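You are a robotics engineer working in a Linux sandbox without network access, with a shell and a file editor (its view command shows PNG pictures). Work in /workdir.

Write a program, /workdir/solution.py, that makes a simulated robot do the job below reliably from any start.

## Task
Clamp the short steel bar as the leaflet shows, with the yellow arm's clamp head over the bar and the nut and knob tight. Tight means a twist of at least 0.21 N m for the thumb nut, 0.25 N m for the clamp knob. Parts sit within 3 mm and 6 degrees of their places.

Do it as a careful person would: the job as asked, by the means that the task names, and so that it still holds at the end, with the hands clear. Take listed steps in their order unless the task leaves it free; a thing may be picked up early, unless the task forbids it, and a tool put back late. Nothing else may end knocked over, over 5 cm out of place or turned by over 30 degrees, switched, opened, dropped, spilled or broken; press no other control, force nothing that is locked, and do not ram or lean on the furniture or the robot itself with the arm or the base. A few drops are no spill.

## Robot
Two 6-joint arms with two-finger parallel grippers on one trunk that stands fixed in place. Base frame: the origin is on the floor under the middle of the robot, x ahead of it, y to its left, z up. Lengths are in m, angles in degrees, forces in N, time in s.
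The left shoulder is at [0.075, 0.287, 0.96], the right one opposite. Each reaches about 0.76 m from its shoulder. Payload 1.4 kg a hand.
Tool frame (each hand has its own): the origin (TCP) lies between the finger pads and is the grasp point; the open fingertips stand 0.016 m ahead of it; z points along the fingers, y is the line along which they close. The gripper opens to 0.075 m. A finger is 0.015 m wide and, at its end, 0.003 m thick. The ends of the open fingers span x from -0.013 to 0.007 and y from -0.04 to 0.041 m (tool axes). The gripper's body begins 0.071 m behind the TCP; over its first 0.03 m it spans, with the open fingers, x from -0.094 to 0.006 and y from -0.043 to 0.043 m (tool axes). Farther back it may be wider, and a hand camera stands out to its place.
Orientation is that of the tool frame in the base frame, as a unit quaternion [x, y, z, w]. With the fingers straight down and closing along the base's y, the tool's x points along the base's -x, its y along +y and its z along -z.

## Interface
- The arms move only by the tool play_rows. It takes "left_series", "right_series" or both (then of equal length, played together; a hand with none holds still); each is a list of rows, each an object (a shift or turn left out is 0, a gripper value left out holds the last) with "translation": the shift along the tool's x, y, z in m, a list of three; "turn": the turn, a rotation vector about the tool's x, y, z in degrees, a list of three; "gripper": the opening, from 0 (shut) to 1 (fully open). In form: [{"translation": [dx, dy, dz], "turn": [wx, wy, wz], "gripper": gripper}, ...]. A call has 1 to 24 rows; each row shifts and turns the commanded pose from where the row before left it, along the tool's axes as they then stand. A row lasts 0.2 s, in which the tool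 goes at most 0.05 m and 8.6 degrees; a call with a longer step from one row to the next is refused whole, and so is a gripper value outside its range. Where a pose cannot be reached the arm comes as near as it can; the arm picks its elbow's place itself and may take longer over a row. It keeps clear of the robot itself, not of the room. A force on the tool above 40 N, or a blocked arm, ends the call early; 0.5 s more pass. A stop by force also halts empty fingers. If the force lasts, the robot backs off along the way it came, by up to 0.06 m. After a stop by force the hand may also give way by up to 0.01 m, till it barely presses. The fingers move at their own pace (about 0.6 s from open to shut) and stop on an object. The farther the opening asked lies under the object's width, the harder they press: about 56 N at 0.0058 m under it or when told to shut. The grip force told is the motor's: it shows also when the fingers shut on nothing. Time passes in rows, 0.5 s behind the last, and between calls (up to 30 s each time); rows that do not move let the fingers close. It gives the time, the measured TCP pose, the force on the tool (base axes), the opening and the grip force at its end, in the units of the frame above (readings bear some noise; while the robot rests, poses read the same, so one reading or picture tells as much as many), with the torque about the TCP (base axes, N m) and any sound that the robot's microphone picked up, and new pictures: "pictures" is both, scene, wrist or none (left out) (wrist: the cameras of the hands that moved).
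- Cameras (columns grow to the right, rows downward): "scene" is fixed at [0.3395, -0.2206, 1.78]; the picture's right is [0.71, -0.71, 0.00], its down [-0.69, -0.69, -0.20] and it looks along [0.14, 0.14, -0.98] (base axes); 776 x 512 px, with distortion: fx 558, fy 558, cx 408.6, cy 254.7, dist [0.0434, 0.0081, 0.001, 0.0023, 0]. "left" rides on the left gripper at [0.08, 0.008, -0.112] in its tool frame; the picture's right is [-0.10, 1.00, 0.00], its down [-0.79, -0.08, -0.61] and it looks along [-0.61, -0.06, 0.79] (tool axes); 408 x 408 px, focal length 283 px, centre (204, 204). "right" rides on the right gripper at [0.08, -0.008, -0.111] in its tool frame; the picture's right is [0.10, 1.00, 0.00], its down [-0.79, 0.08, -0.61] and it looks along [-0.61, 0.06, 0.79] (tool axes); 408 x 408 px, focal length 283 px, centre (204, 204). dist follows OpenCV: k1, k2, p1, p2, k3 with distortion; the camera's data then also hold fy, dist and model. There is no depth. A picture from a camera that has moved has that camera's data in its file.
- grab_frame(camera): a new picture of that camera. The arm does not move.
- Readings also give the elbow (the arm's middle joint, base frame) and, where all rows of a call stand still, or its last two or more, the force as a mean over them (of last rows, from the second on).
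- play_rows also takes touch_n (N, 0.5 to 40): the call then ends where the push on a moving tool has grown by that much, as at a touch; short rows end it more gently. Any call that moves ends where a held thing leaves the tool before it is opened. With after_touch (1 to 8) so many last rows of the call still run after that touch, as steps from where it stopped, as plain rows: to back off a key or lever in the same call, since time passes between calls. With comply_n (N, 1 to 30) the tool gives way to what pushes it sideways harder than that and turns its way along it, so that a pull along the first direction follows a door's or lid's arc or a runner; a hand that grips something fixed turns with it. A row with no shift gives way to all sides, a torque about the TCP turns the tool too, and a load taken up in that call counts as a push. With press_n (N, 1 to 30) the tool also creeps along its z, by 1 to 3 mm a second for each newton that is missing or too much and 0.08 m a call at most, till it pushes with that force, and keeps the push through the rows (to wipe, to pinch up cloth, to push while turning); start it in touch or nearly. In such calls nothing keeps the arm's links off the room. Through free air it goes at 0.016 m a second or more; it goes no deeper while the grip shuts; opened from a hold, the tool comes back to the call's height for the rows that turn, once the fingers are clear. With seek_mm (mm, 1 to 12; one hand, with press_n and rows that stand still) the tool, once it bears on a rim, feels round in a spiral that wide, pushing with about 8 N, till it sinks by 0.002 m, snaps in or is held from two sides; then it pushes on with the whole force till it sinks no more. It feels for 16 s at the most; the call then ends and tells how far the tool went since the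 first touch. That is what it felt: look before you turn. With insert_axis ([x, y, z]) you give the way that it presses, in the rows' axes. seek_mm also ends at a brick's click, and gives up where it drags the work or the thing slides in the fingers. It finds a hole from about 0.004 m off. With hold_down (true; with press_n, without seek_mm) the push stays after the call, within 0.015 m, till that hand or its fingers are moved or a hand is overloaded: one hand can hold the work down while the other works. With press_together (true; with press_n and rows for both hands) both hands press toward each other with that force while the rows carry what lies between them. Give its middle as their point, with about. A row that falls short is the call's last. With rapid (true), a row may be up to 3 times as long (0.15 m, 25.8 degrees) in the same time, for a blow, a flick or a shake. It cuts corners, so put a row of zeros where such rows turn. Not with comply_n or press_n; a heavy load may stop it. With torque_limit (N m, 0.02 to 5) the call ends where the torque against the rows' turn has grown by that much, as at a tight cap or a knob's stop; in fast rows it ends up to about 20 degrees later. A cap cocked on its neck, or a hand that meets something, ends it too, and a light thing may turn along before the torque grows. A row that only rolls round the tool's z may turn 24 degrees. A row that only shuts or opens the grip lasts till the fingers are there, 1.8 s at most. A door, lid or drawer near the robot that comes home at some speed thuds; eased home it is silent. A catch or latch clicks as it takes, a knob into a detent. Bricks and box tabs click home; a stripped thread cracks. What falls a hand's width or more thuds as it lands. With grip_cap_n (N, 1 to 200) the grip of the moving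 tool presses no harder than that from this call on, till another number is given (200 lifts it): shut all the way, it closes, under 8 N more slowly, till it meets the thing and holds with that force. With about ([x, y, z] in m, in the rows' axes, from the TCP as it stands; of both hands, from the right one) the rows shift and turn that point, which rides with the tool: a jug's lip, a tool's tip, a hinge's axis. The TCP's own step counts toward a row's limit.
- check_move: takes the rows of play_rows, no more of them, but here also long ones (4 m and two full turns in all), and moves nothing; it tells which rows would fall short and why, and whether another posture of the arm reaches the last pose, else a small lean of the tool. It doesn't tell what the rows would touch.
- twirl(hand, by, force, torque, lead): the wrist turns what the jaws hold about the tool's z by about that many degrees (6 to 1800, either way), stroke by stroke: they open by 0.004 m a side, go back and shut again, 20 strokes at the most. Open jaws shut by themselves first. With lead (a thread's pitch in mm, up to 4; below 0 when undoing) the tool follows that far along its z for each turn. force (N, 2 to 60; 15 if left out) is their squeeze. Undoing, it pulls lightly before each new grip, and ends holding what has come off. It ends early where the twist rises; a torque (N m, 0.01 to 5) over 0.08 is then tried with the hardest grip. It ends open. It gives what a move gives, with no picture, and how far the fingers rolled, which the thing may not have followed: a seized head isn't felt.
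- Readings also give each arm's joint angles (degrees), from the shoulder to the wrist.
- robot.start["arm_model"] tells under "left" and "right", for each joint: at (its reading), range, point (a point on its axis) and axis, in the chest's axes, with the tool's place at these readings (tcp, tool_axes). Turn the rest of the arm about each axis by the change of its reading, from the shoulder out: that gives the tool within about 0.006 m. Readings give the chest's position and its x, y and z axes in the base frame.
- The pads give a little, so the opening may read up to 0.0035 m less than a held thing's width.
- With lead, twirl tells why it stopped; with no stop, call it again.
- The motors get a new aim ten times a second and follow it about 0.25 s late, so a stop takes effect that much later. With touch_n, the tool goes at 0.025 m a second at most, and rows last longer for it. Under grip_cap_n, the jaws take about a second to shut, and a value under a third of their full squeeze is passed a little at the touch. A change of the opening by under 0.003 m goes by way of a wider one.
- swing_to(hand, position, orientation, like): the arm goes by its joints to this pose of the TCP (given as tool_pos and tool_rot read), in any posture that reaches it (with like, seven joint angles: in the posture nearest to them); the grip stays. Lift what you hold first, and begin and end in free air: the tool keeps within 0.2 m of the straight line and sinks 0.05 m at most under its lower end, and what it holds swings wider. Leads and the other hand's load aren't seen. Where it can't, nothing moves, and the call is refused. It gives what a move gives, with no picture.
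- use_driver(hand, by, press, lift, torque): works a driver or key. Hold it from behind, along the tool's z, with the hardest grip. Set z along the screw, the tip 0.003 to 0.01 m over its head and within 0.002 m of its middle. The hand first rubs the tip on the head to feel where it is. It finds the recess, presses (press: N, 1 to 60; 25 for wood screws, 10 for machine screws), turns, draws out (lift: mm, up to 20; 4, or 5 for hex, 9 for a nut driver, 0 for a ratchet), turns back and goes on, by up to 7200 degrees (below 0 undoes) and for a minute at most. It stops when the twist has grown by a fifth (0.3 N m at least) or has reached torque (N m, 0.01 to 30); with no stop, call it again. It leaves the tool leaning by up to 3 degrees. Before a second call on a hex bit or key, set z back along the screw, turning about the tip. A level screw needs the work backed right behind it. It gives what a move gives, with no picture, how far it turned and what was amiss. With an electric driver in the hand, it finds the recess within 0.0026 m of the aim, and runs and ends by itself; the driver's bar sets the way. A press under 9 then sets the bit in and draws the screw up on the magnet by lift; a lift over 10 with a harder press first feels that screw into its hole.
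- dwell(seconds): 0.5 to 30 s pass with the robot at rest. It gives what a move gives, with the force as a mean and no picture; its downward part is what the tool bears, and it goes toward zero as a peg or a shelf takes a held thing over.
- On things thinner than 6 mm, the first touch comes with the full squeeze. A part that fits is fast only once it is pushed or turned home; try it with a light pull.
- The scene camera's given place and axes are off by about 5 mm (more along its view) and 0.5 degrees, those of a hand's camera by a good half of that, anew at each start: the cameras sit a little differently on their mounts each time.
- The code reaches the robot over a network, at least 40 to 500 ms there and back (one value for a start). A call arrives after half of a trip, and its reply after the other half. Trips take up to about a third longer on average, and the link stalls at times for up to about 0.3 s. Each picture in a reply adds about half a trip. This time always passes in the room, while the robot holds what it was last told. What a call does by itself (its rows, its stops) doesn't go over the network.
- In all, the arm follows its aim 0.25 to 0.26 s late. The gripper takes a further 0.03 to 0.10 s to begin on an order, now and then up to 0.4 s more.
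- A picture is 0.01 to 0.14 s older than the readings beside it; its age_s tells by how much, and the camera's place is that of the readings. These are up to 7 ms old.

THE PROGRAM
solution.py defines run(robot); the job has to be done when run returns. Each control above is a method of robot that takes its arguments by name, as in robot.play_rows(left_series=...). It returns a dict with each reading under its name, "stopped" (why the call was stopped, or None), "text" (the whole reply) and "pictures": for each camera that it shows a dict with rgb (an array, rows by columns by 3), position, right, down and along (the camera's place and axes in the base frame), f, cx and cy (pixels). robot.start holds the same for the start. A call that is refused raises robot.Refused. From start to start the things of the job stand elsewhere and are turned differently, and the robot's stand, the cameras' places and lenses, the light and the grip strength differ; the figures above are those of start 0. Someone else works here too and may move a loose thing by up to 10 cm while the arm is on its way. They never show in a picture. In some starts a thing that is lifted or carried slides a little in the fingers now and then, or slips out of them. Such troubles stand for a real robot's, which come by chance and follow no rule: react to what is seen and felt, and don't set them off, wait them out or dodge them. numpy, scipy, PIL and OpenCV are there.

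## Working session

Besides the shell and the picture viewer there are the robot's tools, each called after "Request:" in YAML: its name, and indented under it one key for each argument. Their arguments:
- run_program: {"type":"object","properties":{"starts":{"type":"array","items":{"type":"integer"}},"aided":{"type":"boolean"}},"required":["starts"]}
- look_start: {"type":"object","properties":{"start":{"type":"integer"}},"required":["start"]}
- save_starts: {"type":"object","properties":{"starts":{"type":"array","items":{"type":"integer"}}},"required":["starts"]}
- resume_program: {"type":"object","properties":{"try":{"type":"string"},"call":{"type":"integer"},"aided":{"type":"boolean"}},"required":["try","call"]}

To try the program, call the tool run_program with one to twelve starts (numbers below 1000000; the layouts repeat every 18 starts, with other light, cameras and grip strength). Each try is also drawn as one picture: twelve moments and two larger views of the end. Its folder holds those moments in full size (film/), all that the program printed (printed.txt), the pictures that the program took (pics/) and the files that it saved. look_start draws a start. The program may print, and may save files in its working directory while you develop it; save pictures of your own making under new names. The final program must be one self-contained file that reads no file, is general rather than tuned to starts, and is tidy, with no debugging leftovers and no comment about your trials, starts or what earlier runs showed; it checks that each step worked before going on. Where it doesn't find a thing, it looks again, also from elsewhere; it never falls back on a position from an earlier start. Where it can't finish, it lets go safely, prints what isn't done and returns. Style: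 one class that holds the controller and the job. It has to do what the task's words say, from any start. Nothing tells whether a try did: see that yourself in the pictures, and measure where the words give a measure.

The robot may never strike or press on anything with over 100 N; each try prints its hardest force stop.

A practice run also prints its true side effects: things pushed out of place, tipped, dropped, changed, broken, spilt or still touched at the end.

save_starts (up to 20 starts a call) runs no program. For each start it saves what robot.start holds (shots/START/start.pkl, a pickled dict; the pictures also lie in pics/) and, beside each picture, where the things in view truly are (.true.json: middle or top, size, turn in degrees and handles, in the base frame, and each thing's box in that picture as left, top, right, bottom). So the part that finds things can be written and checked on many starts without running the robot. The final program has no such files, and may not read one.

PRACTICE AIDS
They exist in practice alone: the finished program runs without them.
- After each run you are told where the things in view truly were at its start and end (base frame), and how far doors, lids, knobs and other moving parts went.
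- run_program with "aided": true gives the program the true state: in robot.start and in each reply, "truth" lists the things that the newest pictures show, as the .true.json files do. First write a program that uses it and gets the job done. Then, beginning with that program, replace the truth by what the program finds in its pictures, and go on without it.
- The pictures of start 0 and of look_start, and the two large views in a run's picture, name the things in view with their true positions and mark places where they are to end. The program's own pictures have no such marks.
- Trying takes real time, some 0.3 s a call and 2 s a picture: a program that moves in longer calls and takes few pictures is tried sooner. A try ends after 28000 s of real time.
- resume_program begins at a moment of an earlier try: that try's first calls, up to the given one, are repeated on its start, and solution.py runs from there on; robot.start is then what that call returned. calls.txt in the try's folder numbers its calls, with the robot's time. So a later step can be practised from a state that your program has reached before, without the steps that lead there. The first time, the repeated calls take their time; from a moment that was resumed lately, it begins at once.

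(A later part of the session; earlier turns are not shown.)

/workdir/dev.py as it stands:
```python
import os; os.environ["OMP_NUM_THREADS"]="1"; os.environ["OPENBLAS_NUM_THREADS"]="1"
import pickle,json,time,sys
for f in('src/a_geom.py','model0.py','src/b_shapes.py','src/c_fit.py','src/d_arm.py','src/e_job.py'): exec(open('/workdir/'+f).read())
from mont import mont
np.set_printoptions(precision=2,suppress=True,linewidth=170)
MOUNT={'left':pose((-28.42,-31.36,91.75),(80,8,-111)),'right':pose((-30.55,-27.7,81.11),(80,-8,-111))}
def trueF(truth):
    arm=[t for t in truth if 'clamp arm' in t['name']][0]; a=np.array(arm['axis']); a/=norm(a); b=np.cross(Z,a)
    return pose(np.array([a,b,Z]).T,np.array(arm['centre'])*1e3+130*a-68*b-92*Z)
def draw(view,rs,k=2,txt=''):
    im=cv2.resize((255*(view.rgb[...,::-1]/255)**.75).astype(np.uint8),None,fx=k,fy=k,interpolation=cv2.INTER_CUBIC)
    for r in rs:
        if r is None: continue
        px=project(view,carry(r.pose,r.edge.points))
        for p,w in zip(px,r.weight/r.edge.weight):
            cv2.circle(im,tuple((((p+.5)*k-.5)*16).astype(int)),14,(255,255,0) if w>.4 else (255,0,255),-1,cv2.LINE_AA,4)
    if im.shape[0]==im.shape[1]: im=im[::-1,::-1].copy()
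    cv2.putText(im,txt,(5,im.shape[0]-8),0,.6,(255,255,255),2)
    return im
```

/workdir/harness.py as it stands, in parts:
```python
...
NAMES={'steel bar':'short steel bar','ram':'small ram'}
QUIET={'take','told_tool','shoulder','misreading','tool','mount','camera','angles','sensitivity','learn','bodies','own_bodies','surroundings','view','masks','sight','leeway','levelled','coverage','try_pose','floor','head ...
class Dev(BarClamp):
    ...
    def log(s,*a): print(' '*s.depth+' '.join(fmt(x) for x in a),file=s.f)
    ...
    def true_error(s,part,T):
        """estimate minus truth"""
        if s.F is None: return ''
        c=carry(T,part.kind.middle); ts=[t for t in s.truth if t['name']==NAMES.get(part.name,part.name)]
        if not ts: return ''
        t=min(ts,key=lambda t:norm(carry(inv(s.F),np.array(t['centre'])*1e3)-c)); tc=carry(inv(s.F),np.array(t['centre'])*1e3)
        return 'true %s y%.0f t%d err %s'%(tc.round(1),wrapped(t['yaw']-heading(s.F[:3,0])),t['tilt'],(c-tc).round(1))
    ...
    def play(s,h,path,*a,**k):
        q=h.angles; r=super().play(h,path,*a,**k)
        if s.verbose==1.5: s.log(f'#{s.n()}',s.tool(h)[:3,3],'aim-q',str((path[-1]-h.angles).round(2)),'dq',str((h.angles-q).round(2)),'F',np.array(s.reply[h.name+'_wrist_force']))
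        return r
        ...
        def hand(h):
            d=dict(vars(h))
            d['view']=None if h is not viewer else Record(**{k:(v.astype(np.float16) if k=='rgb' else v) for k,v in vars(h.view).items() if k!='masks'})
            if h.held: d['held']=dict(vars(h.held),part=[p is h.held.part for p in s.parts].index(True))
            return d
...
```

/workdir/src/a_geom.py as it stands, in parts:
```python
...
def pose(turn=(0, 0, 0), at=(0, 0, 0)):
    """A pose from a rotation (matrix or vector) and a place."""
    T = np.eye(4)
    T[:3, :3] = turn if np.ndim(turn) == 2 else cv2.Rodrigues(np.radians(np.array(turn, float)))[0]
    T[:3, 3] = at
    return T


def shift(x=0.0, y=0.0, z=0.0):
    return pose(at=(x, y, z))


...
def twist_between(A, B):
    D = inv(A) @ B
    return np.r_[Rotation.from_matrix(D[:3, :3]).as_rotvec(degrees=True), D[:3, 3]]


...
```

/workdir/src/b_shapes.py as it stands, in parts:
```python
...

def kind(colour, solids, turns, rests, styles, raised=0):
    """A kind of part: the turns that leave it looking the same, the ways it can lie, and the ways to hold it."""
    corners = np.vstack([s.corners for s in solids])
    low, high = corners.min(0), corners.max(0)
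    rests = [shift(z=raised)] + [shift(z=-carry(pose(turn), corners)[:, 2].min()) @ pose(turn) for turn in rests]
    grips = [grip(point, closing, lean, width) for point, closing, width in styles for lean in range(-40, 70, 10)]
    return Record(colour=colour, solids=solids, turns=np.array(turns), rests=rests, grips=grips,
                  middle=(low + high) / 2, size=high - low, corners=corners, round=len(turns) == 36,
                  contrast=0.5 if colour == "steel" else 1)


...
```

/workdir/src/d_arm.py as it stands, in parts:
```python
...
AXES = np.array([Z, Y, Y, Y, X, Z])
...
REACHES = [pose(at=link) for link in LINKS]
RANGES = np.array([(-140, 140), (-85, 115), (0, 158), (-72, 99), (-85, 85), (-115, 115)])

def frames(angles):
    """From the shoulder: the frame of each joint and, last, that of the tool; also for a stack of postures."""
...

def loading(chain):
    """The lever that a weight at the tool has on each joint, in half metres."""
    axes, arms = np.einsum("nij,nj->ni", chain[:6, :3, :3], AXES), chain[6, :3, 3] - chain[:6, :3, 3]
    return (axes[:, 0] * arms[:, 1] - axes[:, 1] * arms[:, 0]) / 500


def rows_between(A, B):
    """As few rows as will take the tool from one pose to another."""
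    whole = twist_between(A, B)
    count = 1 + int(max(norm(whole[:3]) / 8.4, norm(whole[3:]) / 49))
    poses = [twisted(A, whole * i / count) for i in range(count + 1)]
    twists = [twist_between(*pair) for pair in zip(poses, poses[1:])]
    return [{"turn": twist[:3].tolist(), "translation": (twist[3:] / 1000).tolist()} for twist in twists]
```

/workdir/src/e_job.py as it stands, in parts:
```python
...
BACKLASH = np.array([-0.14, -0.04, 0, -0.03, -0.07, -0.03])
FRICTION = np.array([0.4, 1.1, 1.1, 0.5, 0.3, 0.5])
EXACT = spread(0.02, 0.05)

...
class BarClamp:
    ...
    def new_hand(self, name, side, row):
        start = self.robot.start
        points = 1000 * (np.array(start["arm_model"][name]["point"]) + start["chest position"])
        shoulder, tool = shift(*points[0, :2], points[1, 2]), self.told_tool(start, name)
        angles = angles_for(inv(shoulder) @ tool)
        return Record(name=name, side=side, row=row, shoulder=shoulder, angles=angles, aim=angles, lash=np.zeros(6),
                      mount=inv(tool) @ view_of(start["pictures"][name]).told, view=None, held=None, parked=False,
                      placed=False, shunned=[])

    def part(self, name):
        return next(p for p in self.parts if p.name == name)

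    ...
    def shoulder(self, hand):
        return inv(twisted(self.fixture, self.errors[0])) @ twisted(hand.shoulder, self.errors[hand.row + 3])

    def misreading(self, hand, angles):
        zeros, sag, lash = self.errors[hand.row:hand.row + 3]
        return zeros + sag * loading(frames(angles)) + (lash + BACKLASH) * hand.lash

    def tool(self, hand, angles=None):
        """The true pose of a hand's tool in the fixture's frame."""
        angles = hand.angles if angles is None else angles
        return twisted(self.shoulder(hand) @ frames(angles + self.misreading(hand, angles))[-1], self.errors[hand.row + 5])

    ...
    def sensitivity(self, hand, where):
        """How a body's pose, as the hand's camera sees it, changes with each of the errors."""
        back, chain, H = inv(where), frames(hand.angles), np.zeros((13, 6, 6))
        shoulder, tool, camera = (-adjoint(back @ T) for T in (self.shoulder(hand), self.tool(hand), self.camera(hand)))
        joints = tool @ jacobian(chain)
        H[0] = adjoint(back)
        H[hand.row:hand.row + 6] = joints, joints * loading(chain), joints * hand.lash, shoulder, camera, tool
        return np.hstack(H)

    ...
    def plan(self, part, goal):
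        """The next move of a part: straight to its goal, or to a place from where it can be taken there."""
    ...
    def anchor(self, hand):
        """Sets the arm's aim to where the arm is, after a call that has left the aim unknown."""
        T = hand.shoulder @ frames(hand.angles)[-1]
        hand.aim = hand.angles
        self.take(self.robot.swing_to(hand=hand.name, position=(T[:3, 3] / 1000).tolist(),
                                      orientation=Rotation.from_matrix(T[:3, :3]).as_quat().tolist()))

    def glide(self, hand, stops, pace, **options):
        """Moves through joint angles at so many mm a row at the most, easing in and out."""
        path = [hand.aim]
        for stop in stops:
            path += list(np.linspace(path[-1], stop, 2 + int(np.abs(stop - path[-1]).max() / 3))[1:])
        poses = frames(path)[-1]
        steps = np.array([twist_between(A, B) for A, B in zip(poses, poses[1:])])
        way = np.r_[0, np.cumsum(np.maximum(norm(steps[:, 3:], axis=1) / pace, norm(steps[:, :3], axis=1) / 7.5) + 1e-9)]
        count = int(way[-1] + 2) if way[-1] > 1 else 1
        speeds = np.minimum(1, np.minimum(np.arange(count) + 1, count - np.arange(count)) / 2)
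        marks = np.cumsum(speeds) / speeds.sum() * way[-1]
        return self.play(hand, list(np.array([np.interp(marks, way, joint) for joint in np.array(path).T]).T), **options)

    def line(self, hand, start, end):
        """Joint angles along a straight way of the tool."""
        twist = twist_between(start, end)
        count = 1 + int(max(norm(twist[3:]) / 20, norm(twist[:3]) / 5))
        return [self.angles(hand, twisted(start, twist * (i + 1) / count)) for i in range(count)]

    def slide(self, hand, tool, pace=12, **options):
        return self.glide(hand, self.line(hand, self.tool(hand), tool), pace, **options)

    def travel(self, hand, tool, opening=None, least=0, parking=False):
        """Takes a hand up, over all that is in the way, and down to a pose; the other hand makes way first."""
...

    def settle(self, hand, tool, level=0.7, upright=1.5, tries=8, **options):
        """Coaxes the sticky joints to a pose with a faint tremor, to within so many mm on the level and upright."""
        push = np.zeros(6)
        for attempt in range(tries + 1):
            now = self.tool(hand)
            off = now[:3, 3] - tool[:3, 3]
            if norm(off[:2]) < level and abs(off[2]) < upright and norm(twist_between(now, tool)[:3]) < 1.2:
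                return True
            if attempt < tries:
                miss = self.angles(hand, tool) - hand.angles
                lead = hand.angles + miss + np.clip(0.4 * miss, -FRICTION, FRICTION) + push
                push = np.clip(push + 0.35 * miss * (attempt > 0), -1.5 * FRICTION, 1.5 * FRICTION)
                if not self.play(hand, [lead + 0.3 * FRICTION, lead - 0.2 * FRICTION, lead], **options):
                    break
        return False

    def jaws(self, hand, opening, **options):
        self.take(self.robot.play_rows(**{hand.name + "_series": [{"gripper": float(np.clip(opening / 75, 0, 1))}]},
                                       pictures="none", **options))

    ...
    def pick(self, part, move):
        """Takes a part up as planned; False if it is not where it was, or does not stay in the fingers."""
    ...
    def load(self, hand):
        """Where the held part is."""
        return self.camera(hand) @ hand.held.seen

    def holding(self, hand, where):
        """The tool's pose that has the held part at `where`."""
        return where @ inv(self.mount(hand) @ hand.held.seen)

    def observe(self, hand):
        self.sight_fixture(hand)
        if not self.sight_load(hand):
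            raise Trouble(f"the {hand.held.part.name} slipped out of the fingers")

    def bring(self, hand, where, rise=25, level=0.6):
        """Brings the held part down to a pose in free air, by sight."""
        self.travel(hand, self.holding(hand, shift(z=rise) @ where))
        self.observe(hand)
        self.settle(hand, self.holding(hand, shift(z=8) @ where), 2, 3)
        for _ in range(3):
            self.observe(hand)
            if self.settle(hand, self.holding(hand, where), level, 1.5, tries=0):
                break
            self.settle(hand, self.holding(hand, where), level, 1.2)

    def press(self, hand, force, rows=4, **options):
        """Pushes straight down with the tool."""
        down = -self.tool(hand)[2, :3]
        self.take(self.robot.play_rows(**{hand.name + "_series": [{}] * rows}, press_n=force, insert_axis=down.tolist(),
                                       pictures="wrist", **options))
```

Request:
resume_program:
  try: "017_start0"
  call: 15
  aided: true

```text
start 0: the program ran to its end; ended at 72 s after 25 calls; force stops 0; side effects: cl vee0 is still touched; picture: runs/018_start0/film.png
truly, at the start (base frame, m): vee block middle [0.281, 0.017, 0.755], turned 48.0 degrees; vee block middle [0.231, 0.169, 0.755], turned -17.0 degrees; end stop middle [0.43, 0.236, 0.753], turned -115.0 degrees; short steel bar middle [0.361, 0.113, 0.76], turned -45.0 degrees; index pin middle [0.636, -0.177, 0.767], turned -45.0 degrees; small ram middle [0.679, -0.219, 0.776], turned -45.0 degrees; thumb nut middle [0.588, -0.274, 0.748], turned -10.0 degrees; clamp knob middle [0.67, -0.344, 0.754], turned -77.0 degrees; small clamp arm middle [0.483, 0.073, 0.832], slid to 0.0 (shut 0.0, open 0.164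)
truly, at the end (base frame, m): vee block middle [0.552, -0.042, 0.779], turned -45.0 degrees; vee block middle [0.231, 0.169, 0.755], turned -17.0 degrees; end stop middle [0.43, 0.236, 0.753], turned -115.0 degrees; short steel bar middle [0.361, 0.113, 0.76], turned -45.0 degrees; index pin middle [0.636, -0.177, 0.767], turned -45.0 degrees; small ram middle [0.679, -0.219, 0.776], turned -45.0 degrees; thumb nut middle [0.588, -0.274, 0.748], turned -10.0 degrees; clamp knob middle [0.67, -0.344, 0.754], turned -77.0 degrees; small clamp arm middle [0.483, 0.073, 0.832], slid to 0.0 (shut 0.0, open 0.164); leaflet middle [0.77, 0.179, 0.873], turned -41.0 degrees; shaft collar middle [0.155, 0.488, 0.748], turned -45.0 degrees; flat parts box right back ear middle [0.043, 0.549, 0.741], turned to 0.0 degrees (shut 90.0, open 0.0); flat parts box right lid wing middle [0.093, 0.613, 0.741], turned to 0.0 degrees (shut 90.0, open 0.0); flat parts box right side middle [-0.015, 0.492, 0.741], turned to 0.0 degrees (shut 90.0, open 0.0); leaflet middle [0.236, 0.78, 0.873], turned -45.0 degrees
truly, parts that move: small clamp arm slides from 0 (shut) to 164 (open) mm: 0 at the start, 0 to 0 on the way, 0 at the end; flat parts box right back ear turns from 90 (shut) to 0 (open) degrees: 0 at the start, 0 to 0 on the way, 0 at the end; flat parts box right lid wing turns from 90 (shut) to 0 (open) degrees: 0 at the start, 0 to 0 on the way, 0 at the end; flat parts box right side turns from 90 (shut) to 0 (open) degrees: 0 at the start, 0 to 0 on the way, 0 at the end
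```

```bash
cd /workdir; ./o; tail -3 runs/017_start0/calls.txt
```

```text
/workdir/runs/018_start0
 #16 [-2.9 27.1 76. ] aim-q [-0.06 -0.03  0.21 -1.57  0.33  0.64] dq [-22.08  17.51 -33.73 -12.51  20.72  73.  ] F [-1.1 -0.4  0.5]
travel @16 right <0.2 31.5 76.3 y-90 t30> True
 fix fit(0.65 218) tool moved [-1.   0.9 -1. ]
 load <-4.3 34.9 50.6 y-179 t2> inhand [ 0.3  0.  -0.3  0.2 -2.2 -0. ] w45.0 true [-4.8 34.8 65. ] y1 t1 err [0.6 0.6 0.4]
target <0.3 30.4 61.2 y-90 t30> [ 26.7   52.21  58.29  38.21  -8.61 -16.56]
 #17 [-3.  20.3 49.7] aim-q [-0.13 -0.51  0.42 -1.66  0.12  0.27] dq [-0.36  1.27  3.53 -3.98 -0.05  0.5 ] F [ 2.2  1.3 -0.5]
 #18 [-2.  24.6 52.9] aim-q [-0.11 -0.9  -0.52 -1.15  0.04  0.12] dq [ 0.15 -0.07 -0.44 -0.45  0.09 -0.05] F [-5.1 -2.9 -1.1]
 #19 [-1.2 25.7 53.6] aim-q [ 0.07 -1.11 -0.61 -1.08  0.08  0.11] dq [-0.11 -0.03 -0.03 -0.28  0.01  0.03] F [ 2.4  2.  -1.7]
 #20 [-1.5 26.4 53.3] aim-q [-0.08 -1.36 -0.79 -0.93  0.16  0.05] dq [ 0.1   0.04  0.09 -0.29 -0.07  0.08] F [ 2.7  1.2 -2.6]
 #21 [-1.3 26.3 54.1] aim-q [-0.04 -1.45 -0.9  -1.05  0.04  0.07] dq [ 0.01 -0.11 -0.02  0.14  0.11 -0.02] F [-3.8 -1.1 -2.9]
 #22 [-0.7 27.4 55.5] aim-q [ 0.   -1.62 -0.78 -1.13  0.08  0.1 ] dq [-0.05 -0.04 -0.24  0.06 -0.   -0.03] F [ 5.5  2.3 -5.4]
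 #23 [-0.4 28.6 59.5] aim-q [-0.01 -1.26 -1.04 -0.84  0.13 -0.01] dq [-0.01 -0.54  0.22 -0.29 -0.05  0.11] F [ 7.9  3.3 -3.8]
 #24 [-0.  28.6 59.6] aim-q [ 0.01 -1.26 -1.11 -0.82  0.02  0.03] dq [-0.03  0.01 -0.04  0.04  0.1  -0.06] F [ 3.4  1.3 -3. ]
 #25 [ 0.6 29.1 60.5] aim-q [ 0.05 -1.32 -0.89 -1.1  -0.06  0.08] dq [-0.04  0.06 -0.32  0.28  0.09 -0.07] F [ 1.7  0.8 -2.7]
 #26 [ 0.6 29.  60.6] aim-q [ 0.05 -1.26 -0.94 -1.13 -0.1   0.08] dq [-0.01 -0.05  0.05  0.01 -0.   -0.  ] F [-0.2 -0.1 -2.7]
 #27 [ 0.5 29.1 60.7] aim-q [ 0.05 -1.2  -1.08 -0.95 -0.05  0.05] dq [ 0.01 -0.07  0.13 -0.19 -0.09  0.04] F [ 6.3  3.8 -4.4]
 #28 [-0.1 29.  60.7] aim-q [-0.06 -1.19 -1.1  -1.04 -0.13  0.1 ] dq [ 0.13  0.01 -0.03  0.11  0.01 -0.04] F [-2.3 -2.1 -3.8]
settle False @28 [-0.3 -1.3 -0.5]
target <0.3 30.4 51.2 y-90 t30> [ 26.83  53.15  58.88  36.69  -8.6  -16.58]
 #29 [-2.  23.1 46.1] aim-q [ 0.    0.62 -1.2  -0.55 -0.06 -0.01] dq [-0.01  0.78  1.94 -1.76 -0.05  0.06] F [2.7 1.9 0.1]
 #30 [-2.  23.4 46.5] aim-q [-0.02  0.34 -1.69 -0.45 -0.06 -0.04] dq [ 0.03  0.08 -0.29  0.32  0.    0.02] F [-3.5 -1.9 -1.4]
 #31 [-1.5 24.9 48.2] aim-q [-0.03  0.48 -1.89 -0.44 -0.11 -0.04] dq [ 0.02 -0.06 -0.22 -0.08  0.03 -0.  ] F [-2.6 -1.7 -1.6]
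 #32 [-1.  27.6 50.5] aim-q [-0.17  0.52 -1.72 -0.54 -0.3  -0.03] dq [ 0.15  0.04 -0.49 -0.01  0.19 -0.02] F [-7.1 -3.9  0. ]
 #33 [ 0.1 29.2 50.8] aim-q [ 0.05  0.26 -1.12 -1.   -0.1   0.13] dq [-0.18  0.36 -0.74  0.37 -0.22 -0.17] F [-4.7 -1.6 -1.1]
 #34 [ 0.3 30.3 50.9] aim-q [-0.1   0.2  -1.04 -0.79 -0.32 -0.02] dq [ 0.05  0.01  0.06 -0.43  0.09  0.16] F [-4.8 -2.3 -0.7]
 #35 [ 0.4 30.1 50. ] aim-q [-0.04  0.02 -0.86 -1.02 -0.25  0.15] dq [-0.04  0.14 -0.1   0.09 -0.06 -0.15] F [ 0.8  0.9 -2. ]
 #36 [ 0.2 30.  49.8] aim-q [-0.11 -0.06 -0.83 -1.04 -0.34  0.13] dq [ 0.05 -0.01  0.08 -0.07  0.02  0.04] F [-2.3 -1.3 -1. ]
 #37 [ 0.  30.1 50.1] aim-q [-0.15 -0.03 -0.9  -0.96 -0.42  0.01] dq [ 0.05 -0.13  0.16 -0.17  0.06  0.15] F [ 4.6  1.7 -1.5]
 #38 [ 0.1 29.9 50.1] aim-q [-0.12 -0.14 -0.78 -1.07 -0.39  0.15] dq [-0.02  0.04 -0.08  0.17 -0.05 -0.13] F [ 3.4  0.7 -0.8]
 #39 [ 0.1 29.2 49.5] aim-q [-0.06 -0.2  -0.84 -1.09 -0.44  0.08] dq [-0.08  0.01  0.11  0.01 -0.01  0.07] F [ 2.8  1.6 -2.8]
 #40 [ 0.1 29.  49.4] aim-q [-0.1  -0.29 -0.77 -1.22 -0.46  0.1 ] dq [-0.01  0.02 -0.04  0.12 -0.02 -0.01] F [-3.1 -0.4 -1.9]
settle False @40 [-0.2 -1.4 -1.8]
=== CHECKPOINT end call 40 clock 71.8 cpu 1
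50 83.3 s play_rows
51 84.6 s play_rows
52 103.6 s play_rows
```

```bash
cd /workdir; cat > cfg.py <<'E'
RESUME="/workdir/runs/016_start0/ck/found.pkl"
def probe(s,h):
    for q0 in([20,35,55,50,0,0],[0,25,70,70,35,60],[10,45,35,55,-35,-60]):
        q0=np.array(q0,float); s.travel(h,s.tool(h,q0),least=200); R=[]
        for sg in(1,-1,1,-1):
            s.glide(h,[q0-sg*4*np.array([1,1,-1,1,1,1])],30); s.glide(h,[q0],12); R.append(h.aim-h.angles)
        R=np.array(R); s.log(str(q0),'lever',str(loading(frames(q0))/2),'b',str(R.mean(0)),'F',str(np.abs(R[::2].mean(0)-R[1::2].mean(0))/2))
def job(s):
    h=s.hands[1]; probe(s,h)
    p=s.part('steel bar'); s.parts[0].pose=s.parts[0].pose
    m=s.plan(p,shift(0,0,29.3)); s.pick(p,m); probe(s,m.hand)
E
```

```text
(no output)
```

Request:
resume_program:
  try: "016_start0"
  call: 4
  aided: true

```text
start 0: the program ran to its end; ended at 123 s after 64 calls; force stops 0; side effects: cl bar is still touched; picture: runs/019_start0/film.png
truly, at the start (base frame, m): vee block middle [0.281, 0.017, 0.755], turned 48.0 degrees; vee block middle [0.231, 0.169, 0.755], turned -17.0 degrees; end stop middle [0.43, 0.236, 0.753], turned -115.0 degrees; short steel bar middle [0.361, 0.113, 0.76], turned -45.0 degrees; index pin middle [0.636, -0.177, 0.767], turned -45.0 degrees; small ram middle [0.679, -0.219, 0.776], turned -45.0 degrees; thumb nut middle [0.588, -0.274, 0.748], turned -10.0 degrees; clamp knob middle [0.67, -0.344, 0.754], turned -77.0 degrees; small clamp arm middle [0.483, 0.073, 0.832], slid to 0.0 (shut 0.0, open 0.164)
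truly, at the end (base frame, m): vee block middle [0.281, 0.017, 0.755], turned 48.0 degrees; vee block middle [0.231, 0.169, 0.755], turned -17.0 degrees; end stop middle [0.43, 0.236, 0.753], turned -115.0 degrees; short steel bar middle [0.631, -0.134, 0.948], turned -14.0 degrees; thumb nut middle [0.588, -0.274, 0.748], turned -10.0 degrees; clamp knob middle [0.67, -0.344, 0.754], turned -77.0 degrees; small clamp arm middle [0.483, 0.073, 0.832], slid to 0.0 (shut 0.0, open 0.164); shaft collar middle [0.155, 0.488, 0.748], turned -45.0 degrees; leaflet middle [0.77, 0.179, 0.873], turned -41.0 degrees; flat parts box right back ear middle [0.043, 0.549, 0.741], turned to 0.0 degrees (shut 90.0, open 0.0); flat parts box right lid wing middle [0.093, 0.613, 0.741], turned to 0.0 degrees (shut 90.0, open 0.0); flat parts box right side middle [-0.015, 0.492, 0.741], turned to 0.0 degrees (shut 90.0, open 0.0); leaflet middle [0.236, 0.78, 0.873], turned -45.0 degrees
truly, parts that move: small clamp arm slides from 0 (shut) to 164 (open) mm: 0 at the start, 0 to 0 on the way, 0 at the end; flat parts box right back ear turns from 90 (shut) to 0 (open) degrees: 0 at the start, 0 to 0 on the way, 0 at the end; flat parts box right lid wing turns from 90 (shut) to 0 (open) degrees: 0 at the start, 0 to 0 on the way, 0 at the end; flat parts box right side turns from 90 (shut) to 0 (open) degrees: 0 at the start, 0 to 0 on the way, 0 at the end
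```

```bash
cd /workdir; ./o
```

```text
/workdir/runs/019_start0
travel @5 right <68.3 -4.8 219.1 y-116 t38> True
[20. 35. 55. 50.  0.  0.] lever [ 0.   -0.52 -0.37 -0.12  0.    0.  ] b [ 0.11 -0.09 -0.33  0.02  0.2   0.04] F [0.25 0.98 0.77 0.79 0.36 0.37]
travel @14 right <179.1 -242.8 205.3 y162 t36> True
[ 0. 25. 70. 70. 35. 60.] lever [-0.   -0.4  -0.29 -0.04  0.06 -0.  ] b [ 0.05 -0.1  -0.08  0.04  0.09  0.01] F [0.27 0.66 0.56 0.53 0.59 0.43]
travel @23 right <130.0 35.3 264.7 y-38 t53> True
[ 10.  45.  35.  55. -35. -60.] lever [ 0.   -0.58 -0.4  -0.15 -0.05 -0.02] b [-0.   -0.01 -0.61  0.4  -0.05 -0.19] F [0.21 1.02 0.8  0.77 0.35 0.24]
>plan steel bar <0.0 0.0 29.3 y0 t0> @31
<plan move(right lean20 w25 cost1.9 to<0.0 0.0 29.3 y180 t0> direct) 0.2s
>pick steel bar move(right lean20 w25 cost1.9 to<0.0 0.0 29.3 y180 t0> direct) @31
 travel @32 right <-245.1 6.9 71.0 y-90 t20> True
   fix fit(0.65 95) tool moved [ 1.6  1.9 -1.6]
   = steel bar <-244.6 10.7 6.5 y-0 t0> sh0.55 cov0.95 sc0.00 true [-244.6   10.    20. ] y0 t4 err [-0.   0.7 -1. ]
 settle True @34 [0.5 1.5 0.7]
  fix fit(0.54 51) tool moved [ 1.9 -1.1 -0.3]
   = steel bar <-244.8 10.8 6.5 y0 t0> sh0.41 cov0.80 sc0.00 true [-244.6   10.    20. ] y0 t4 err [-0.3  0.7 -1. ]
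 settle True @38 [ 1.  -0.6  1. ]
  fix fit(0.58 47) tool moved [0.  0.1 0.3]
   = steel bar <-244.4 10.4 6.5 y0 t0> sh0.39 cov0.77 sc0.00 true [-244.6   10.    20. ] y0 t4 err [ 0.1  0.4 -1. ]
 settle True @39 [ 1.  -1.1 -0.2]
  load <-241.7 -9.1 19.6 y-180 t4> inhand [-0.3  0.1 -0.1 -0.3 -1.   0.5] w24.0 true [-243.1   -9.8   31. ] y0 t6 err [1.3 1.7 1. ]
<pick True 3.5s
travel @42 right <69.3 -4.1 218.0 y-116 t38> True
[20. 35. 55. 50.  0.  0.] lever [ 0.   -0.52 -0.37 -0.12  0.    0.  ] b [ 0.09 -2.02 -1.26 -2.39  0.09 -0.11] F [0.24 1.2  0.67 0.69 0.53 0.39]
travel @51 right <178.7 -243.3 205.5 y162 t36> True
[ 0. 25. 70. 70. 35. 60.] lever [-0.   -0.4  -0.29 -0.04  0.06 -0.  ] b [ 0.01 -1.57 -0.69 -0.82  1.69 -0.31] F [0.21 0.7  0.46 0.11 0.55 0.11]
travel @60 right <131.2 34.8 264.8 y-37 t53> True
[ 10.  45.  35.  55. -35. -60.] lever [ 0.   -0.58 -0.4  -0.15 -0.05 -0.02] b [-0.07 -1.79 -2.15 -2.59 -1.66 -0.58] F [0.28 0.86 0.2  0.41 0.66 0.42]
=== CHECKPOINT end call 68 clock 122.5 cpu 6
```

```bash
cd /workdir; python3 - <<'E'
s=open('/workdir/src/d_arm.py').read()
a=s.index("def loading(chain):"); b=s.index("def rows_between")
s=s[:a]+'''def leverage(chain, force, torque=0 * Z):
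    """The torque on each joint, in N m, of a force and a torque at the tool, both in the shoulder's axes."""
    axes, arms = np.einsum("nij,nj->ni", chain[:6, :3, :3], AXES), (chain[6, :3, 3] - chain[:6, :3, 3]) / 1000
    return (axes * (np.cross(arms, force) + torque)).sum(1)


'''+s[b:]
s=s.replace("RANGES = np.array","SOFTNESS = np.degrees(1 / np.array([80, 80, 80, 14, 11, 10]))  # degrees that a joint gives for each N m\nFRICTION = np.array([0.25, 0.9, 0.7, 0.6, 0.4, 0.35])  # degrees that a moving joint trails its aim\nRANGES = np.array")
open('/workdir/src/d_arm.py','w').write(s)
s=open('/workdir/src/b_shapes.py').read()
s=s.replace("def kind(colour, solids, turns, rests, styles, raised=0):","def kind(colour, weight, solids, turns, rests, styles, raised=0):")
s=s.replace("Record(colour=colour, solids=solids, turns","Record(colour=colour, weight=weight, solids=solids, turns")
for c,w,n in(("blue",1.8,"vee"),("orange",2.0,"stop"),("brass",0.6,"nut"),("steel",4.5,"bar"),("cherry",0.3,"pin"),("steel",0.8,"ram"),("dark",0.6,"knob"),("wood",0,"[box")):
    s=s.replace(f'kind("{c}", {n}',f'kind("{c}", {w}, {n}')
open('/workdir/src/b_shapes.py','w').write(s)
s=open('/workdir/src/e_job.py').read()
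s=s.replace("FRICTION = np.array([0.4, 1.1, 1.1, 0.5, 0.3, 0.5])\n","")
s=s.replace("loading(frames(angles))","leverage(frames(angles), 2 * Z)").replace("loading(chain)","leverage(chain, 2 * Z)")
a=s.index("    def glide(self"); b=s.index("    def line(self")
s=s[:a]+'''    def lead(self, hand, angles, force=0 * Z, torque=0 * Z):
        """The aim at which the soft arm, in this posture, carries its load and pushes with a force and a torque."""
        weight, back = hand.held.part.kind.weight if hand.held else 0, self.shoulder(hand)[:3, :3].T
        return angles + SOFTNESS * leverage(frames(angles), back @ (force + weight * Z), back @ torque)

    def glide(self, hand, stops, pace, force=0 * Z, **options):
        """Moves through joint angles at so many mm a row at the most, easing in and out."""
        path = [hand.angles]
        for stop in stops:
            path += list(np.linspace(path[-1], stop, 2 + int(np.abs(stop - path[-1]).max() / 3))[1:])
        poses = frames(path)[-1]
        steps = np.array([twist_between(A, B) for A, B in zip(poses, poses[1:])])
        way = np.r_[0, np.cumsum(np.maximum(norm(steps[:, 3:], axis=1) / pace, norm(steps[:, :3], axis=1) / 7.5) + 1e-9)]
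        count = int(way[-1] + 2) if way[-1] > 1 else 1
        speeds = np.minimum(1, np.minimum(np.arange(count) + 1, count - np.arange(count)) / 2)
        marks = np.r_[0, np.cumsum(speeds) / speeds.sum() * way[-1]]
        path = np.array([np.interp(marks, way, joint) for joint in np.array(path).T]).T
        drag, aims = np.zeros(6), []
        for before, angles in zip(path, path[1:]):
            drag = np.clip(drag + 3 * (angles - before) * FRICTION, -0.85 * FRICTION, 0.85 * FRICTION)
            aims.append(self.lead(hand, angles, force) + drag)
        return self.play(hand, aims, **options)

'''+s[b:]
a=s.index("    def settle(self"); b=s.index("    def jaws(self")
s=s[:a]+'''    def coax(self, hand, tool, force=0 * Z, **options):
        """One step toward a pose: a faint tremor, and more push for each joint that has stayed stuck."""
        before, target = hand.angles, self.angles(hand, tool)
        miss = target - before
        aim = self.lead(hand, target, force) + np.clip(0.5 * miss, -0.6 * FRICTION, 0.6 * FRICTION) + hand.push
        went = self.play(hand, [aim + 0.4 * FRICTION, aim - 0.3 * FRICTION, aim], **options)
        left = target - hand.angles
        stuck = np.abs(left - miss) < 0.3 * np.abs(miss)
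        hand.push = np.clip(hand.push + 0.35 * left + stuck * 0.3 * FRICTION * np.tanh(left / 0.3),
                            -2 * FRICTION, 2 * FRICTION)
        return went

    def settle(self, hand, tool, level=0.7, upright=1.5, tries=8):
        """Coaxes the sticky joints to a pose, to within so many mm on the level and upright."""
        for attempt in range(tries + 1):
            now = self.tool(hand)
            off = now[:3, 3] - tool[:3, 3]
            if norm(off[:2]) < level and abs(off[2]) < upright and norm(twist_between(now, tool)[:3]) < 1.2:
                return True
            if attempt == tries or not self.coax(hand, tool):
                return False

'''+s[b:]
s=s.replace("        return self.play(hand, aims, **options)\n","        hand.push = np.zeros(6)\n        return self.play(hand, aims, **options)\n")
s=s.replace("placed=False, shunned=[])","placed=False, shunned=[], push=np.zeros(6))")
s=s.replace('''        self.settle(hand, self.holding(hand, shift(z=8) @ where), 2, 3)
        for _ in range(3):
            self.observe(hand)
            if self.settle(hand, self.holding(hand, where), level, 1.5, tries=0):
                break
            self.settle(hand, self.holding(hand, where), level, 1.2)
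''','''        self.slide(hand, self.holding(hand, shift(z=2) @ where), 6)
        self.settle(hand, self.holding(hand, where), 1.5, 2)
        self.observe(hand)
        self.settle(hand, self.holding(hand, where), level, 1.5)
''')
open('/workdir/src/e_job.py','w').write(s)
s=open('/workdir/harness.py').read()
s=s.replace("'other','observe'}","'other','observe','lead','coax'}")
open('/workdir/harness.py','w').write(s)
E
cat > cfg.py <<'E'
RESUME="/workdir/runs/017_start0/ck/picked.pkl"
def job(s):
    h=s.hands[1]; W=pose(Z*180,(0,38,12)); rng=np.random.default_rng(0)
    for k,off in enumerate([(0,2),(2,2),(-2,2),(0,4),(0,0),(2,0),(-2,4),(0,-1)]):
        s.bring(h,shift(*off,8)@W,rise=15)
        s.press(h,6,seek_mm=4); s.log('RESULT',off,s.load(h),s.true_error(h.held.part,s.load(h)))
        s.anchor(h)
E
```

```text
(no output)
```

Request:
resume_program:
  try: "017_start0"
  call: 15
  aided: true

```text
start 0: the program ran to its end; ended at 297 s after 86 calls; force stops 0; side effects: cl vee0 is still touched; picture: runs/020_start0/film.png
truly, at the start (base frame, m): vee block middle [0.281, 0.017, 0.755], turned 48.0 degrees; vee block middle [0.231, 0.169, 0.755], turned -17.0 degrees; end stop middle [0.43, 0.236, 0.753], turned -115.0 degrees; short steel bar middle [0.361, 0.113, 0.76], turned -45.0 degrees; index pin middle [0.636, -0.177, 0.767], turned -45.0 degrees; small ram middle [0.679, -0.219, 0.776], turned -45.0 degrees; thumb nut middle [0.588, -0.274, 0.748], turned -10.0 degrees; clamp knob middle [0.67, -0.344, 0.754], turned -77.0 degrees; small clamp arm middle [0.483, 0.073, 0.832], slid to 0.0 (shut 0.0, open 0.164)
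truly, at the end (base frame, m): vee block middle [0.555, -0.04, 0.767], turned -45.0 degrees; vee block middle [0.231, 0.169, 0.755], turned -17.0 degrees; end stop middle [0.43, 0.236, 0.753], turned -115.0 degrees; short steel bar middle [0.361, 0.113, 0.76], turned -45.0 degrees; index pin middle [0.636, -0.177, 0.767], turned -45.0 degrees; small ram middle [0.679, -0.219, 0.776], turned -45.0 degrees; thumb nut middle [0.588, -0.274, 0.748], turned -10.0 degrees; clamp knob middle [0.67, -0.344, 0.754], turned -77.0 degrees; small clamp arm middle [0.483, 0.073, 0.832], slid to 0.0 (shut 0.0, open 0.164); leaflet middle [0.77, 0.179, 0.873], turned -41.0 degrees; shaft collar middle [0.155, 0.488, 0.748], turned -45.0 degrees; flat parts box right back ear middle [0.043, 0.549, 0.741], turned to 0.0 degrees (shut 90.0, open 0.0); flat parts box right lid wing middle [0.093, 0.613, 0.741], turned to 0.0 degrees (shut 90.0, open 0.0); flat parts box right side middle [-0.015, 0.492, 0.741], turned to 0.0 degrees (shut 90.0, open 0.0); leaflet middle [0.236, 0.78, 0.873], turned -45.0 degrees
truly, parts that move: small clamp arm slides from 0 (shut) to 164 (open) mm: 0 at the start, 0 to 0 on the way, 0 at the end; flat parts box right back ear turns from 90 (shut) to 0 (open) degrees: 0 at the start, 0 to 0 on the way, 0 at the end; flat parts box right lid wing turns from 90 (shut) to 0 (open) degrees: 0 at the start, 0 to 0 on the way, 0 at the end; flat parts box right side turns from 90 (shut) to 0 (open) degrees: 0 at the start, 0 to 0 on the way, 0 at the end
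```

```bash
cd /workdir; W=400 ./o . 200 | grep -E 'settle|RESULT|#.*press_n|Error' | sed 's/{.*}//' | cut -c1-200
```

```text
 settle True @18 [-0.5 -0.9 -0.8]
 settle True @23 [-0.3 -0.3 -0.6]
 #24 play_rows  <2.1 30.6 36.0 y-91 t31> F [0.8 1.2 7.7] w45.0  the right tool went since the first touch: [-0.0008, -0.0006, -0.0035]
RESULT [0,2] <1.6 39.9 10.9 y179 t1> true [ 0.8 37.6 28. ] y-1 t2 err [ 0.9  2.2 -2.3]
 settle True @28 [ 0.8 -1.3  1.9]
 settle True @32 [-0.4  0.2 -0.4]
 #33 play_rows  <3.6 35.7 37.1 y-85 t42> F [-4.4 -1.5  8.5] w45.0  the right tool went since the first touch: [-0.0007, 0.0006, -0.0012]
RESULT [2,2] <4.5 49.3 14.3 y-179 t12> true [ 3.6 46.1 33. ] y2 t13 err [-0.1  0.4 -4.2]
 settle True @37 [ 0.4 -0.4  0.8]
 settle True @44 [ 0.3  0.4 -0.3]
 #45 play_rows  <0.2 32.0 35.8 y-90 t29> F [ 2.3 -1.2  8.2] w45.0  the right tool went since the first touch: [0.0006, -0.0011, -0.0044]
RESULT [-2,2] <0.0 40.3 10.7 y179 t1> true [ 0.1 38.3 27. ] y0 t0 err [-0.2  2.4 -1.5]
 settle True @49 [-0.3 -0.9  1.4]
 settle True @54 [0.1 0.3 0.5]
 #55 play_rows  <3.3 36.8 37.7 y-87 t39> F [-8.1 -0.5  8. ] w45.0  the right tool went since the first touch: [-0.0002, 0.0003, -0.0007]
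RESULT [0,4] <1.9 49.2 14.5 y-177 t9> true [ 0.8 47.5 32. ] y4 t10 err [ 1.5 -0.6 -2.9]
 settle True @58 [ 0.9 -0.   1.6]
 settle False @67 [0.7 1.3 1.5]
 #68 play_rows  <0.4 30.8 35.5 y-90 t31> F [-1.8 -2.7  7.2] w45.0  the right tool went since the first touch: [-0.0001, 0.0002, -0.0001]
RESULT [0,0] <0.2 39.8 10.7 y180 t1> true [ 0.1 38.3 27. ] y0 t1 err [-0.   1.3 -1.5]
 settle True @72 [-0.   0.1  0.8]
 settle True @74 [-0.1 -0.5  1.3]
 #75 play_rows  <3.0 32.4 36.9 y-84 t44> F [-2.8 -1.4  8.2] w45.0  the right tool went since the first touch: [-0.0009, 0.0003, -0.0016]
RESULT [2,0] <4.5 46.7 14.8 y-179 t14> true [ 3.6 43.3 33. ] y1 t15 err [-0.4  0.  -3.9]
 settle True @79 [-0.7 -0.4 -0.8]
 settle True @87 [-0.  -0.6 -0.7]
 #88 play_rows  <-0.2 40.9 38.1 y-88 t40> F [0.8 0.  7.2] w45.0  the right tool went since the first touch: [-0.0005, 0.0001, -0.0007]
RESULT [-2,4] <0.1 53.7 15.0 y180 t10> true [ 0.8 50.3 33. ] y0 t11 err [-1.   0.8 -3.4]
 settle True @93 [ 1.3 -0.3  0.9]
 settle True @99 [0.4 0.1 0.6]
 #100 play_rows  <1.8 32.4 35.9 y-90 t28> F [-10.6  -4.5   6.6] w45.0  the right tool went since the first touch: [0.0004, 0.0004, -0.0034]
RESULT [0,-1] <1.3 40.0 10.7 y180 t3> true [ 0.8 39.  27. ] y0 t2 err [ 0.6  1.7 -1.6]
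```

```bash
cd /workdir; cat > cfg.py <<'E'
RESUME="/workdir/runs/017_start0/ck/picked.pkl"
def job(s):
    h=s.hands[1]; W=pose(Z*180,(0,39.8,11.5)); rng=np.random.default_rng(0)
    for mode in('hop','coax1','wig'):
      for k,off in enumerate([(0,0),(1.2,0),(0,1.5),(-1.2,-1.2),(0,-1.5),(-1,1.5)]):
        V=shift(*off,0)@W
        s.bring(h,shift(z=7.5)@V,rise=12); tr=''
        s.slide(h,s.holding(h,V),2,force=-.5*Z); n0=s.n()
        for i in range(8):
            L=s.load(h)[:3,3]-W[:3,3]; tr+=' %.1f,%.1f,%.1f'%tuple(L)
            if L[2]<2 or mode=='hop': break
            a=2.4*i; o=np.array([np.cos(a),np.sin(a),0])*(1+.2*i)
            if mode=='coax1':
                d=(V[:3,3]+o-s.load(h)[:3,3])*(1,1,0)
                s.coax(h,s.holding(h,shift(o[0],o[1],L[2]-1)@V),force=-2*Z+.5*d/max(norm(d),1))
            else:
                q=s.angles(h,s.holding(h,shift(0,0,L[2]-1)@V)); A=.8+.25*i
                s.play(h,[s.lead(h,q,-2*Z+A*min(1,(12-j)/3)*np.array([np.cos(j*1.1+a),np.sin(j*1.1+a),0])) for j in range(13)])
        s.observe(h); s.log('RESULT',mode,off,tr,'|',s.load(h),s.true_error(h.held.part,s.load(h)))
E
```

```text
(no output)
```

Request:
resume_program:
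  try: "017_start0"
  call: 15
  aided: true

```text
start 0: the program ran to its end; ended at 439 s after 275 calls; force stops 0; side effects: cl vee0 is still touched; picture: runs/021_start0/film.png
truly, at the start (base frame, m): vee block middle [0.281, 0.017, 0.755], turned 48.0 degrees; vee block middle [0.231, 0.169, 0.755], turned -17.0 degrees; end stop middle [0.43, 0.236, 0.753], turned -115.0 degrees; short steel bar middle [0.361, 0.113, 0.76], turned -45.0 degrees; index pin middle [0.636, -0.177, 0.767], turned -45.0 degrees; small ram middle [0.679, -0.219, 0.776], turned -45.0 degrees; thumb nut middle [0.588, -0.274, 0.748], turned -10.0 degrees; clamp knob middle [0.67, -0.344, 0.754], turned -77.0 degrees; small clamp arm middle [0.483, 0.073, 0.832], slid to 0.0 (shut 0.0, open 0.164)
truly, at the end (base frame, m): vee block middle [0.553, -0.04, 0.767], turned -45.0 degrees; vee block middle [0.231, 0.169, 0.755], turned -17.0 degrees; end stop middle [0.43, 0.236, 0.753], turned -115.0 degrees; short steel bar middle [0.361, 0.113, 0.76], turned -45.0 degrees; index pin middle [0.636, -0.177, 0.767], turned -45.0 degrees; small ram middle [0.679, -0.219, 0.776], turned -45.0 degrees; thumb nut middle [0.588, -0.274, 0.748], turned -10.0 degrees; clamp knob middle [0.67, -0.344, 0.754], turned -77.0 degrees; small clamp arm middle [0.483, 0.073, 0.832], slid to 0.0 (shut 0.0, open 0.164); leaflet middle [0.77, 0.179, 0.873], turned -41.0 degrees; shaft collar middle [0.155, 0.488, 0.748], turned -45.0 degrees; flat parts box right back ear middle [0.043, 0.549, 0.741], turned to 0.0 degrees (shut 90.0, open 0.0); flat parts box right lid wing middle [0.093, 0.613, 0.741], turned to 0.0 degrees (shut 90.0, open 0.0); flat parts box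 right side middle [-0.015, 0.492, 0.741], turned to 0.0 degrees (shut 90.0, open 0.0); leaflet middle [0.236, 0.78, 0.873], turned -45.0 degrees
truly, parts that move: small clamp arm slides from 0 (shut) to 164 (open) mm: 0 at the start, 0 to 0 on the way, 0 at the end; flat parts box right back ear turns from 90 (shut) to 0 (open) degrees: 0 at the start, 0 to 0 on the way, 0 at the end; flat parts box right lid wing turns from 90 (shut) to 0 (open) degrees: 0 at the start, 0 to 0 on the way, 0 at the end; flat parts box right side turns from 90 (shut) to 0 (open) degrees: 0 at the start, 0 to 0 on the way, 0 at the end
```

```bash
cd /workdir; W=400 ./o . 600 | grep -E 'RESULT|Error' | sed 's/{.*}//' | cut -c8-260
```

```text
hop [0,0]  -0.4,-1.3,0.8 | <-0.1 38.3 12.5 y180 t0> true [-0.6 37.6 27. ] y0 t1 err [0.4 0.8 0.3]
hop [1.20,0]  0.8,-0.5,1.6 | <0.4 39.0 12.5 y-180 t0> true [ 0.8 37.6 27. ] y1 t1 err [-0.5  1.4  0.3]
hop [0,1.50]  -0.3,-0.1,-0.1 | <-0.1 39.9 11.9 y180 t0> true [-0.6 37.6 27. ] y0 t1 err [ 0.4  2.3 -0.3]
hop [-1.20,-1.20]  -1.4,-1.4,5.0 | <-1.5 37.5 16.9 y-180 t0> true [-1.3 35.5 32. ] y1 t1 err [-0.2  2.1 -0.3]
hop [0,-1.50]  -0.1,-1.3,4.8 | <0.4 37.7 16.9 y-180 t0> true [ 0.8 36.2 32. ] y1 t1 err [-0.5  1.5 -0.3]
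hop [-1,1.50]  -1.4,1.7,4.7 | <-1.5 40.5 16.8 y180 t0> true [-2. 39. 32.] y1 t1 err [ 0.5  1.5 -0.4]
coax1 [0,0]  -0.4,-0.3,0.6 | <-0.1 39.2 12.4 y-180 t0> true [-0.6 37.6 27. ] y1 t1 err [0.5 1.6 0.2]
coax1 [1.20,0]  0.5,-0.3,0.7 | <0.4 39.4 12.4 y-180 t0> true [ 0.8 37.6 27. ] y1 t2 err [-0.4  1.8  0.2]
coax1 [0,1.50]  -0.4,0.7,3.4 0.2,-0.2,1.2 | <-0.2 39.5 12.6 y180 t0> true [-0.6 37.6 28. ] y1 t1 err [ 0.4  2.  -0.6]
coax1 [-1.20,-1.20]  -2.0,-0.9,5.4 -1.6,-0.8,5.3 -2.3,-0.8,5.0 -1.7,-1.2,4.8 -2.5,-1.8,5.3 -2.5,-1.9,5.2 -2.3,-2.1,5.0 -2.2,-0.3,4.6 | <-0.1 39.4 12.2 y-180 t1> true [-0.6 37.6 27. ] y1 t2 err [ 0.3  1.6 -0. ]
coax1 [0,-1.50]  -0.9,-1.6,4.7 -0.2,-1.8,5.1 -1.7,-0.8,4.0 -0.7,-0.6,0.5 | <-0.1 39.3 12.9 y180 t1> true [-0.6 37.6 28. ] y1 t2 err [ 0.4  1.5 -0.3]
coax1 [-1,1.50]  -0.6,0.3,3.6 -0.6,-0.2,1.4 | <-0.1 39.3 12.7 y180 t0> true [-0.6 37.6 28. ] y0 t1 err [ 0.4  1.8 -0.5]
wig [0,0]  -0.6,-0.3,0.5 | <-0.1 39.2 12.3 y180 t1> true [-0.6 37.6 27. ] y1 t1 err [0.4 1.5 0.1]
wig [1.20,0]  -0.8,0.3,0.5 | <-0.1 39.5 12.3 y-180 t1> true [-0.6 37.6 27. ] y1 t2 err [0.4 1.7 0.1]
wig [0,1.50]  -0.6,-0.1,0.3 | <-0.1 39.4 12.2 y-180 t0> true [-0.6 37.6 27. ] y1 t1 err [ 0.4  1.7 -0. ]
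wig [-1.20,-1.20]  -1.8,-1.7,5.0 -1.9,-1.2,4.9 -1.8,-1.0,4.7 -1.9,-0.8,4.8 -1.4,-0.4,4.8 -1.0,-0.4,4.8 -1.4,-0.5,3.4 -1.4,-0.6,2.6 | <-0.2 39.4 13.2 y180 t1> true [-0.6 37.6 28. ] y0 t2 err [0.2 1.6 0. ]
wig [0,-1.50]  -0.1,-2.3,5.2 -0.8,-2.2,5.3 -1.0,-2.0,5.8 -1.1,-2.2,5.4 -1.4,-2.2,5.2 -2.0,-2.4,5.4 -5.3,-1.6,5.4 -5.8,-1.7,5.3 | <-6.7 40.2 17.0 y-180 t1> true [-7.  38.3 32. ] y1 t2 err [ 0.3  1.7 -0.2]
wig [-1,1.50]  -0.9,-0.1,0.1 | <-0.2 39.2 12.0 y180 t1> true [-0.6 37.6 27. ] y0 t1 err [ 0.3  1.6 -0.2]
```

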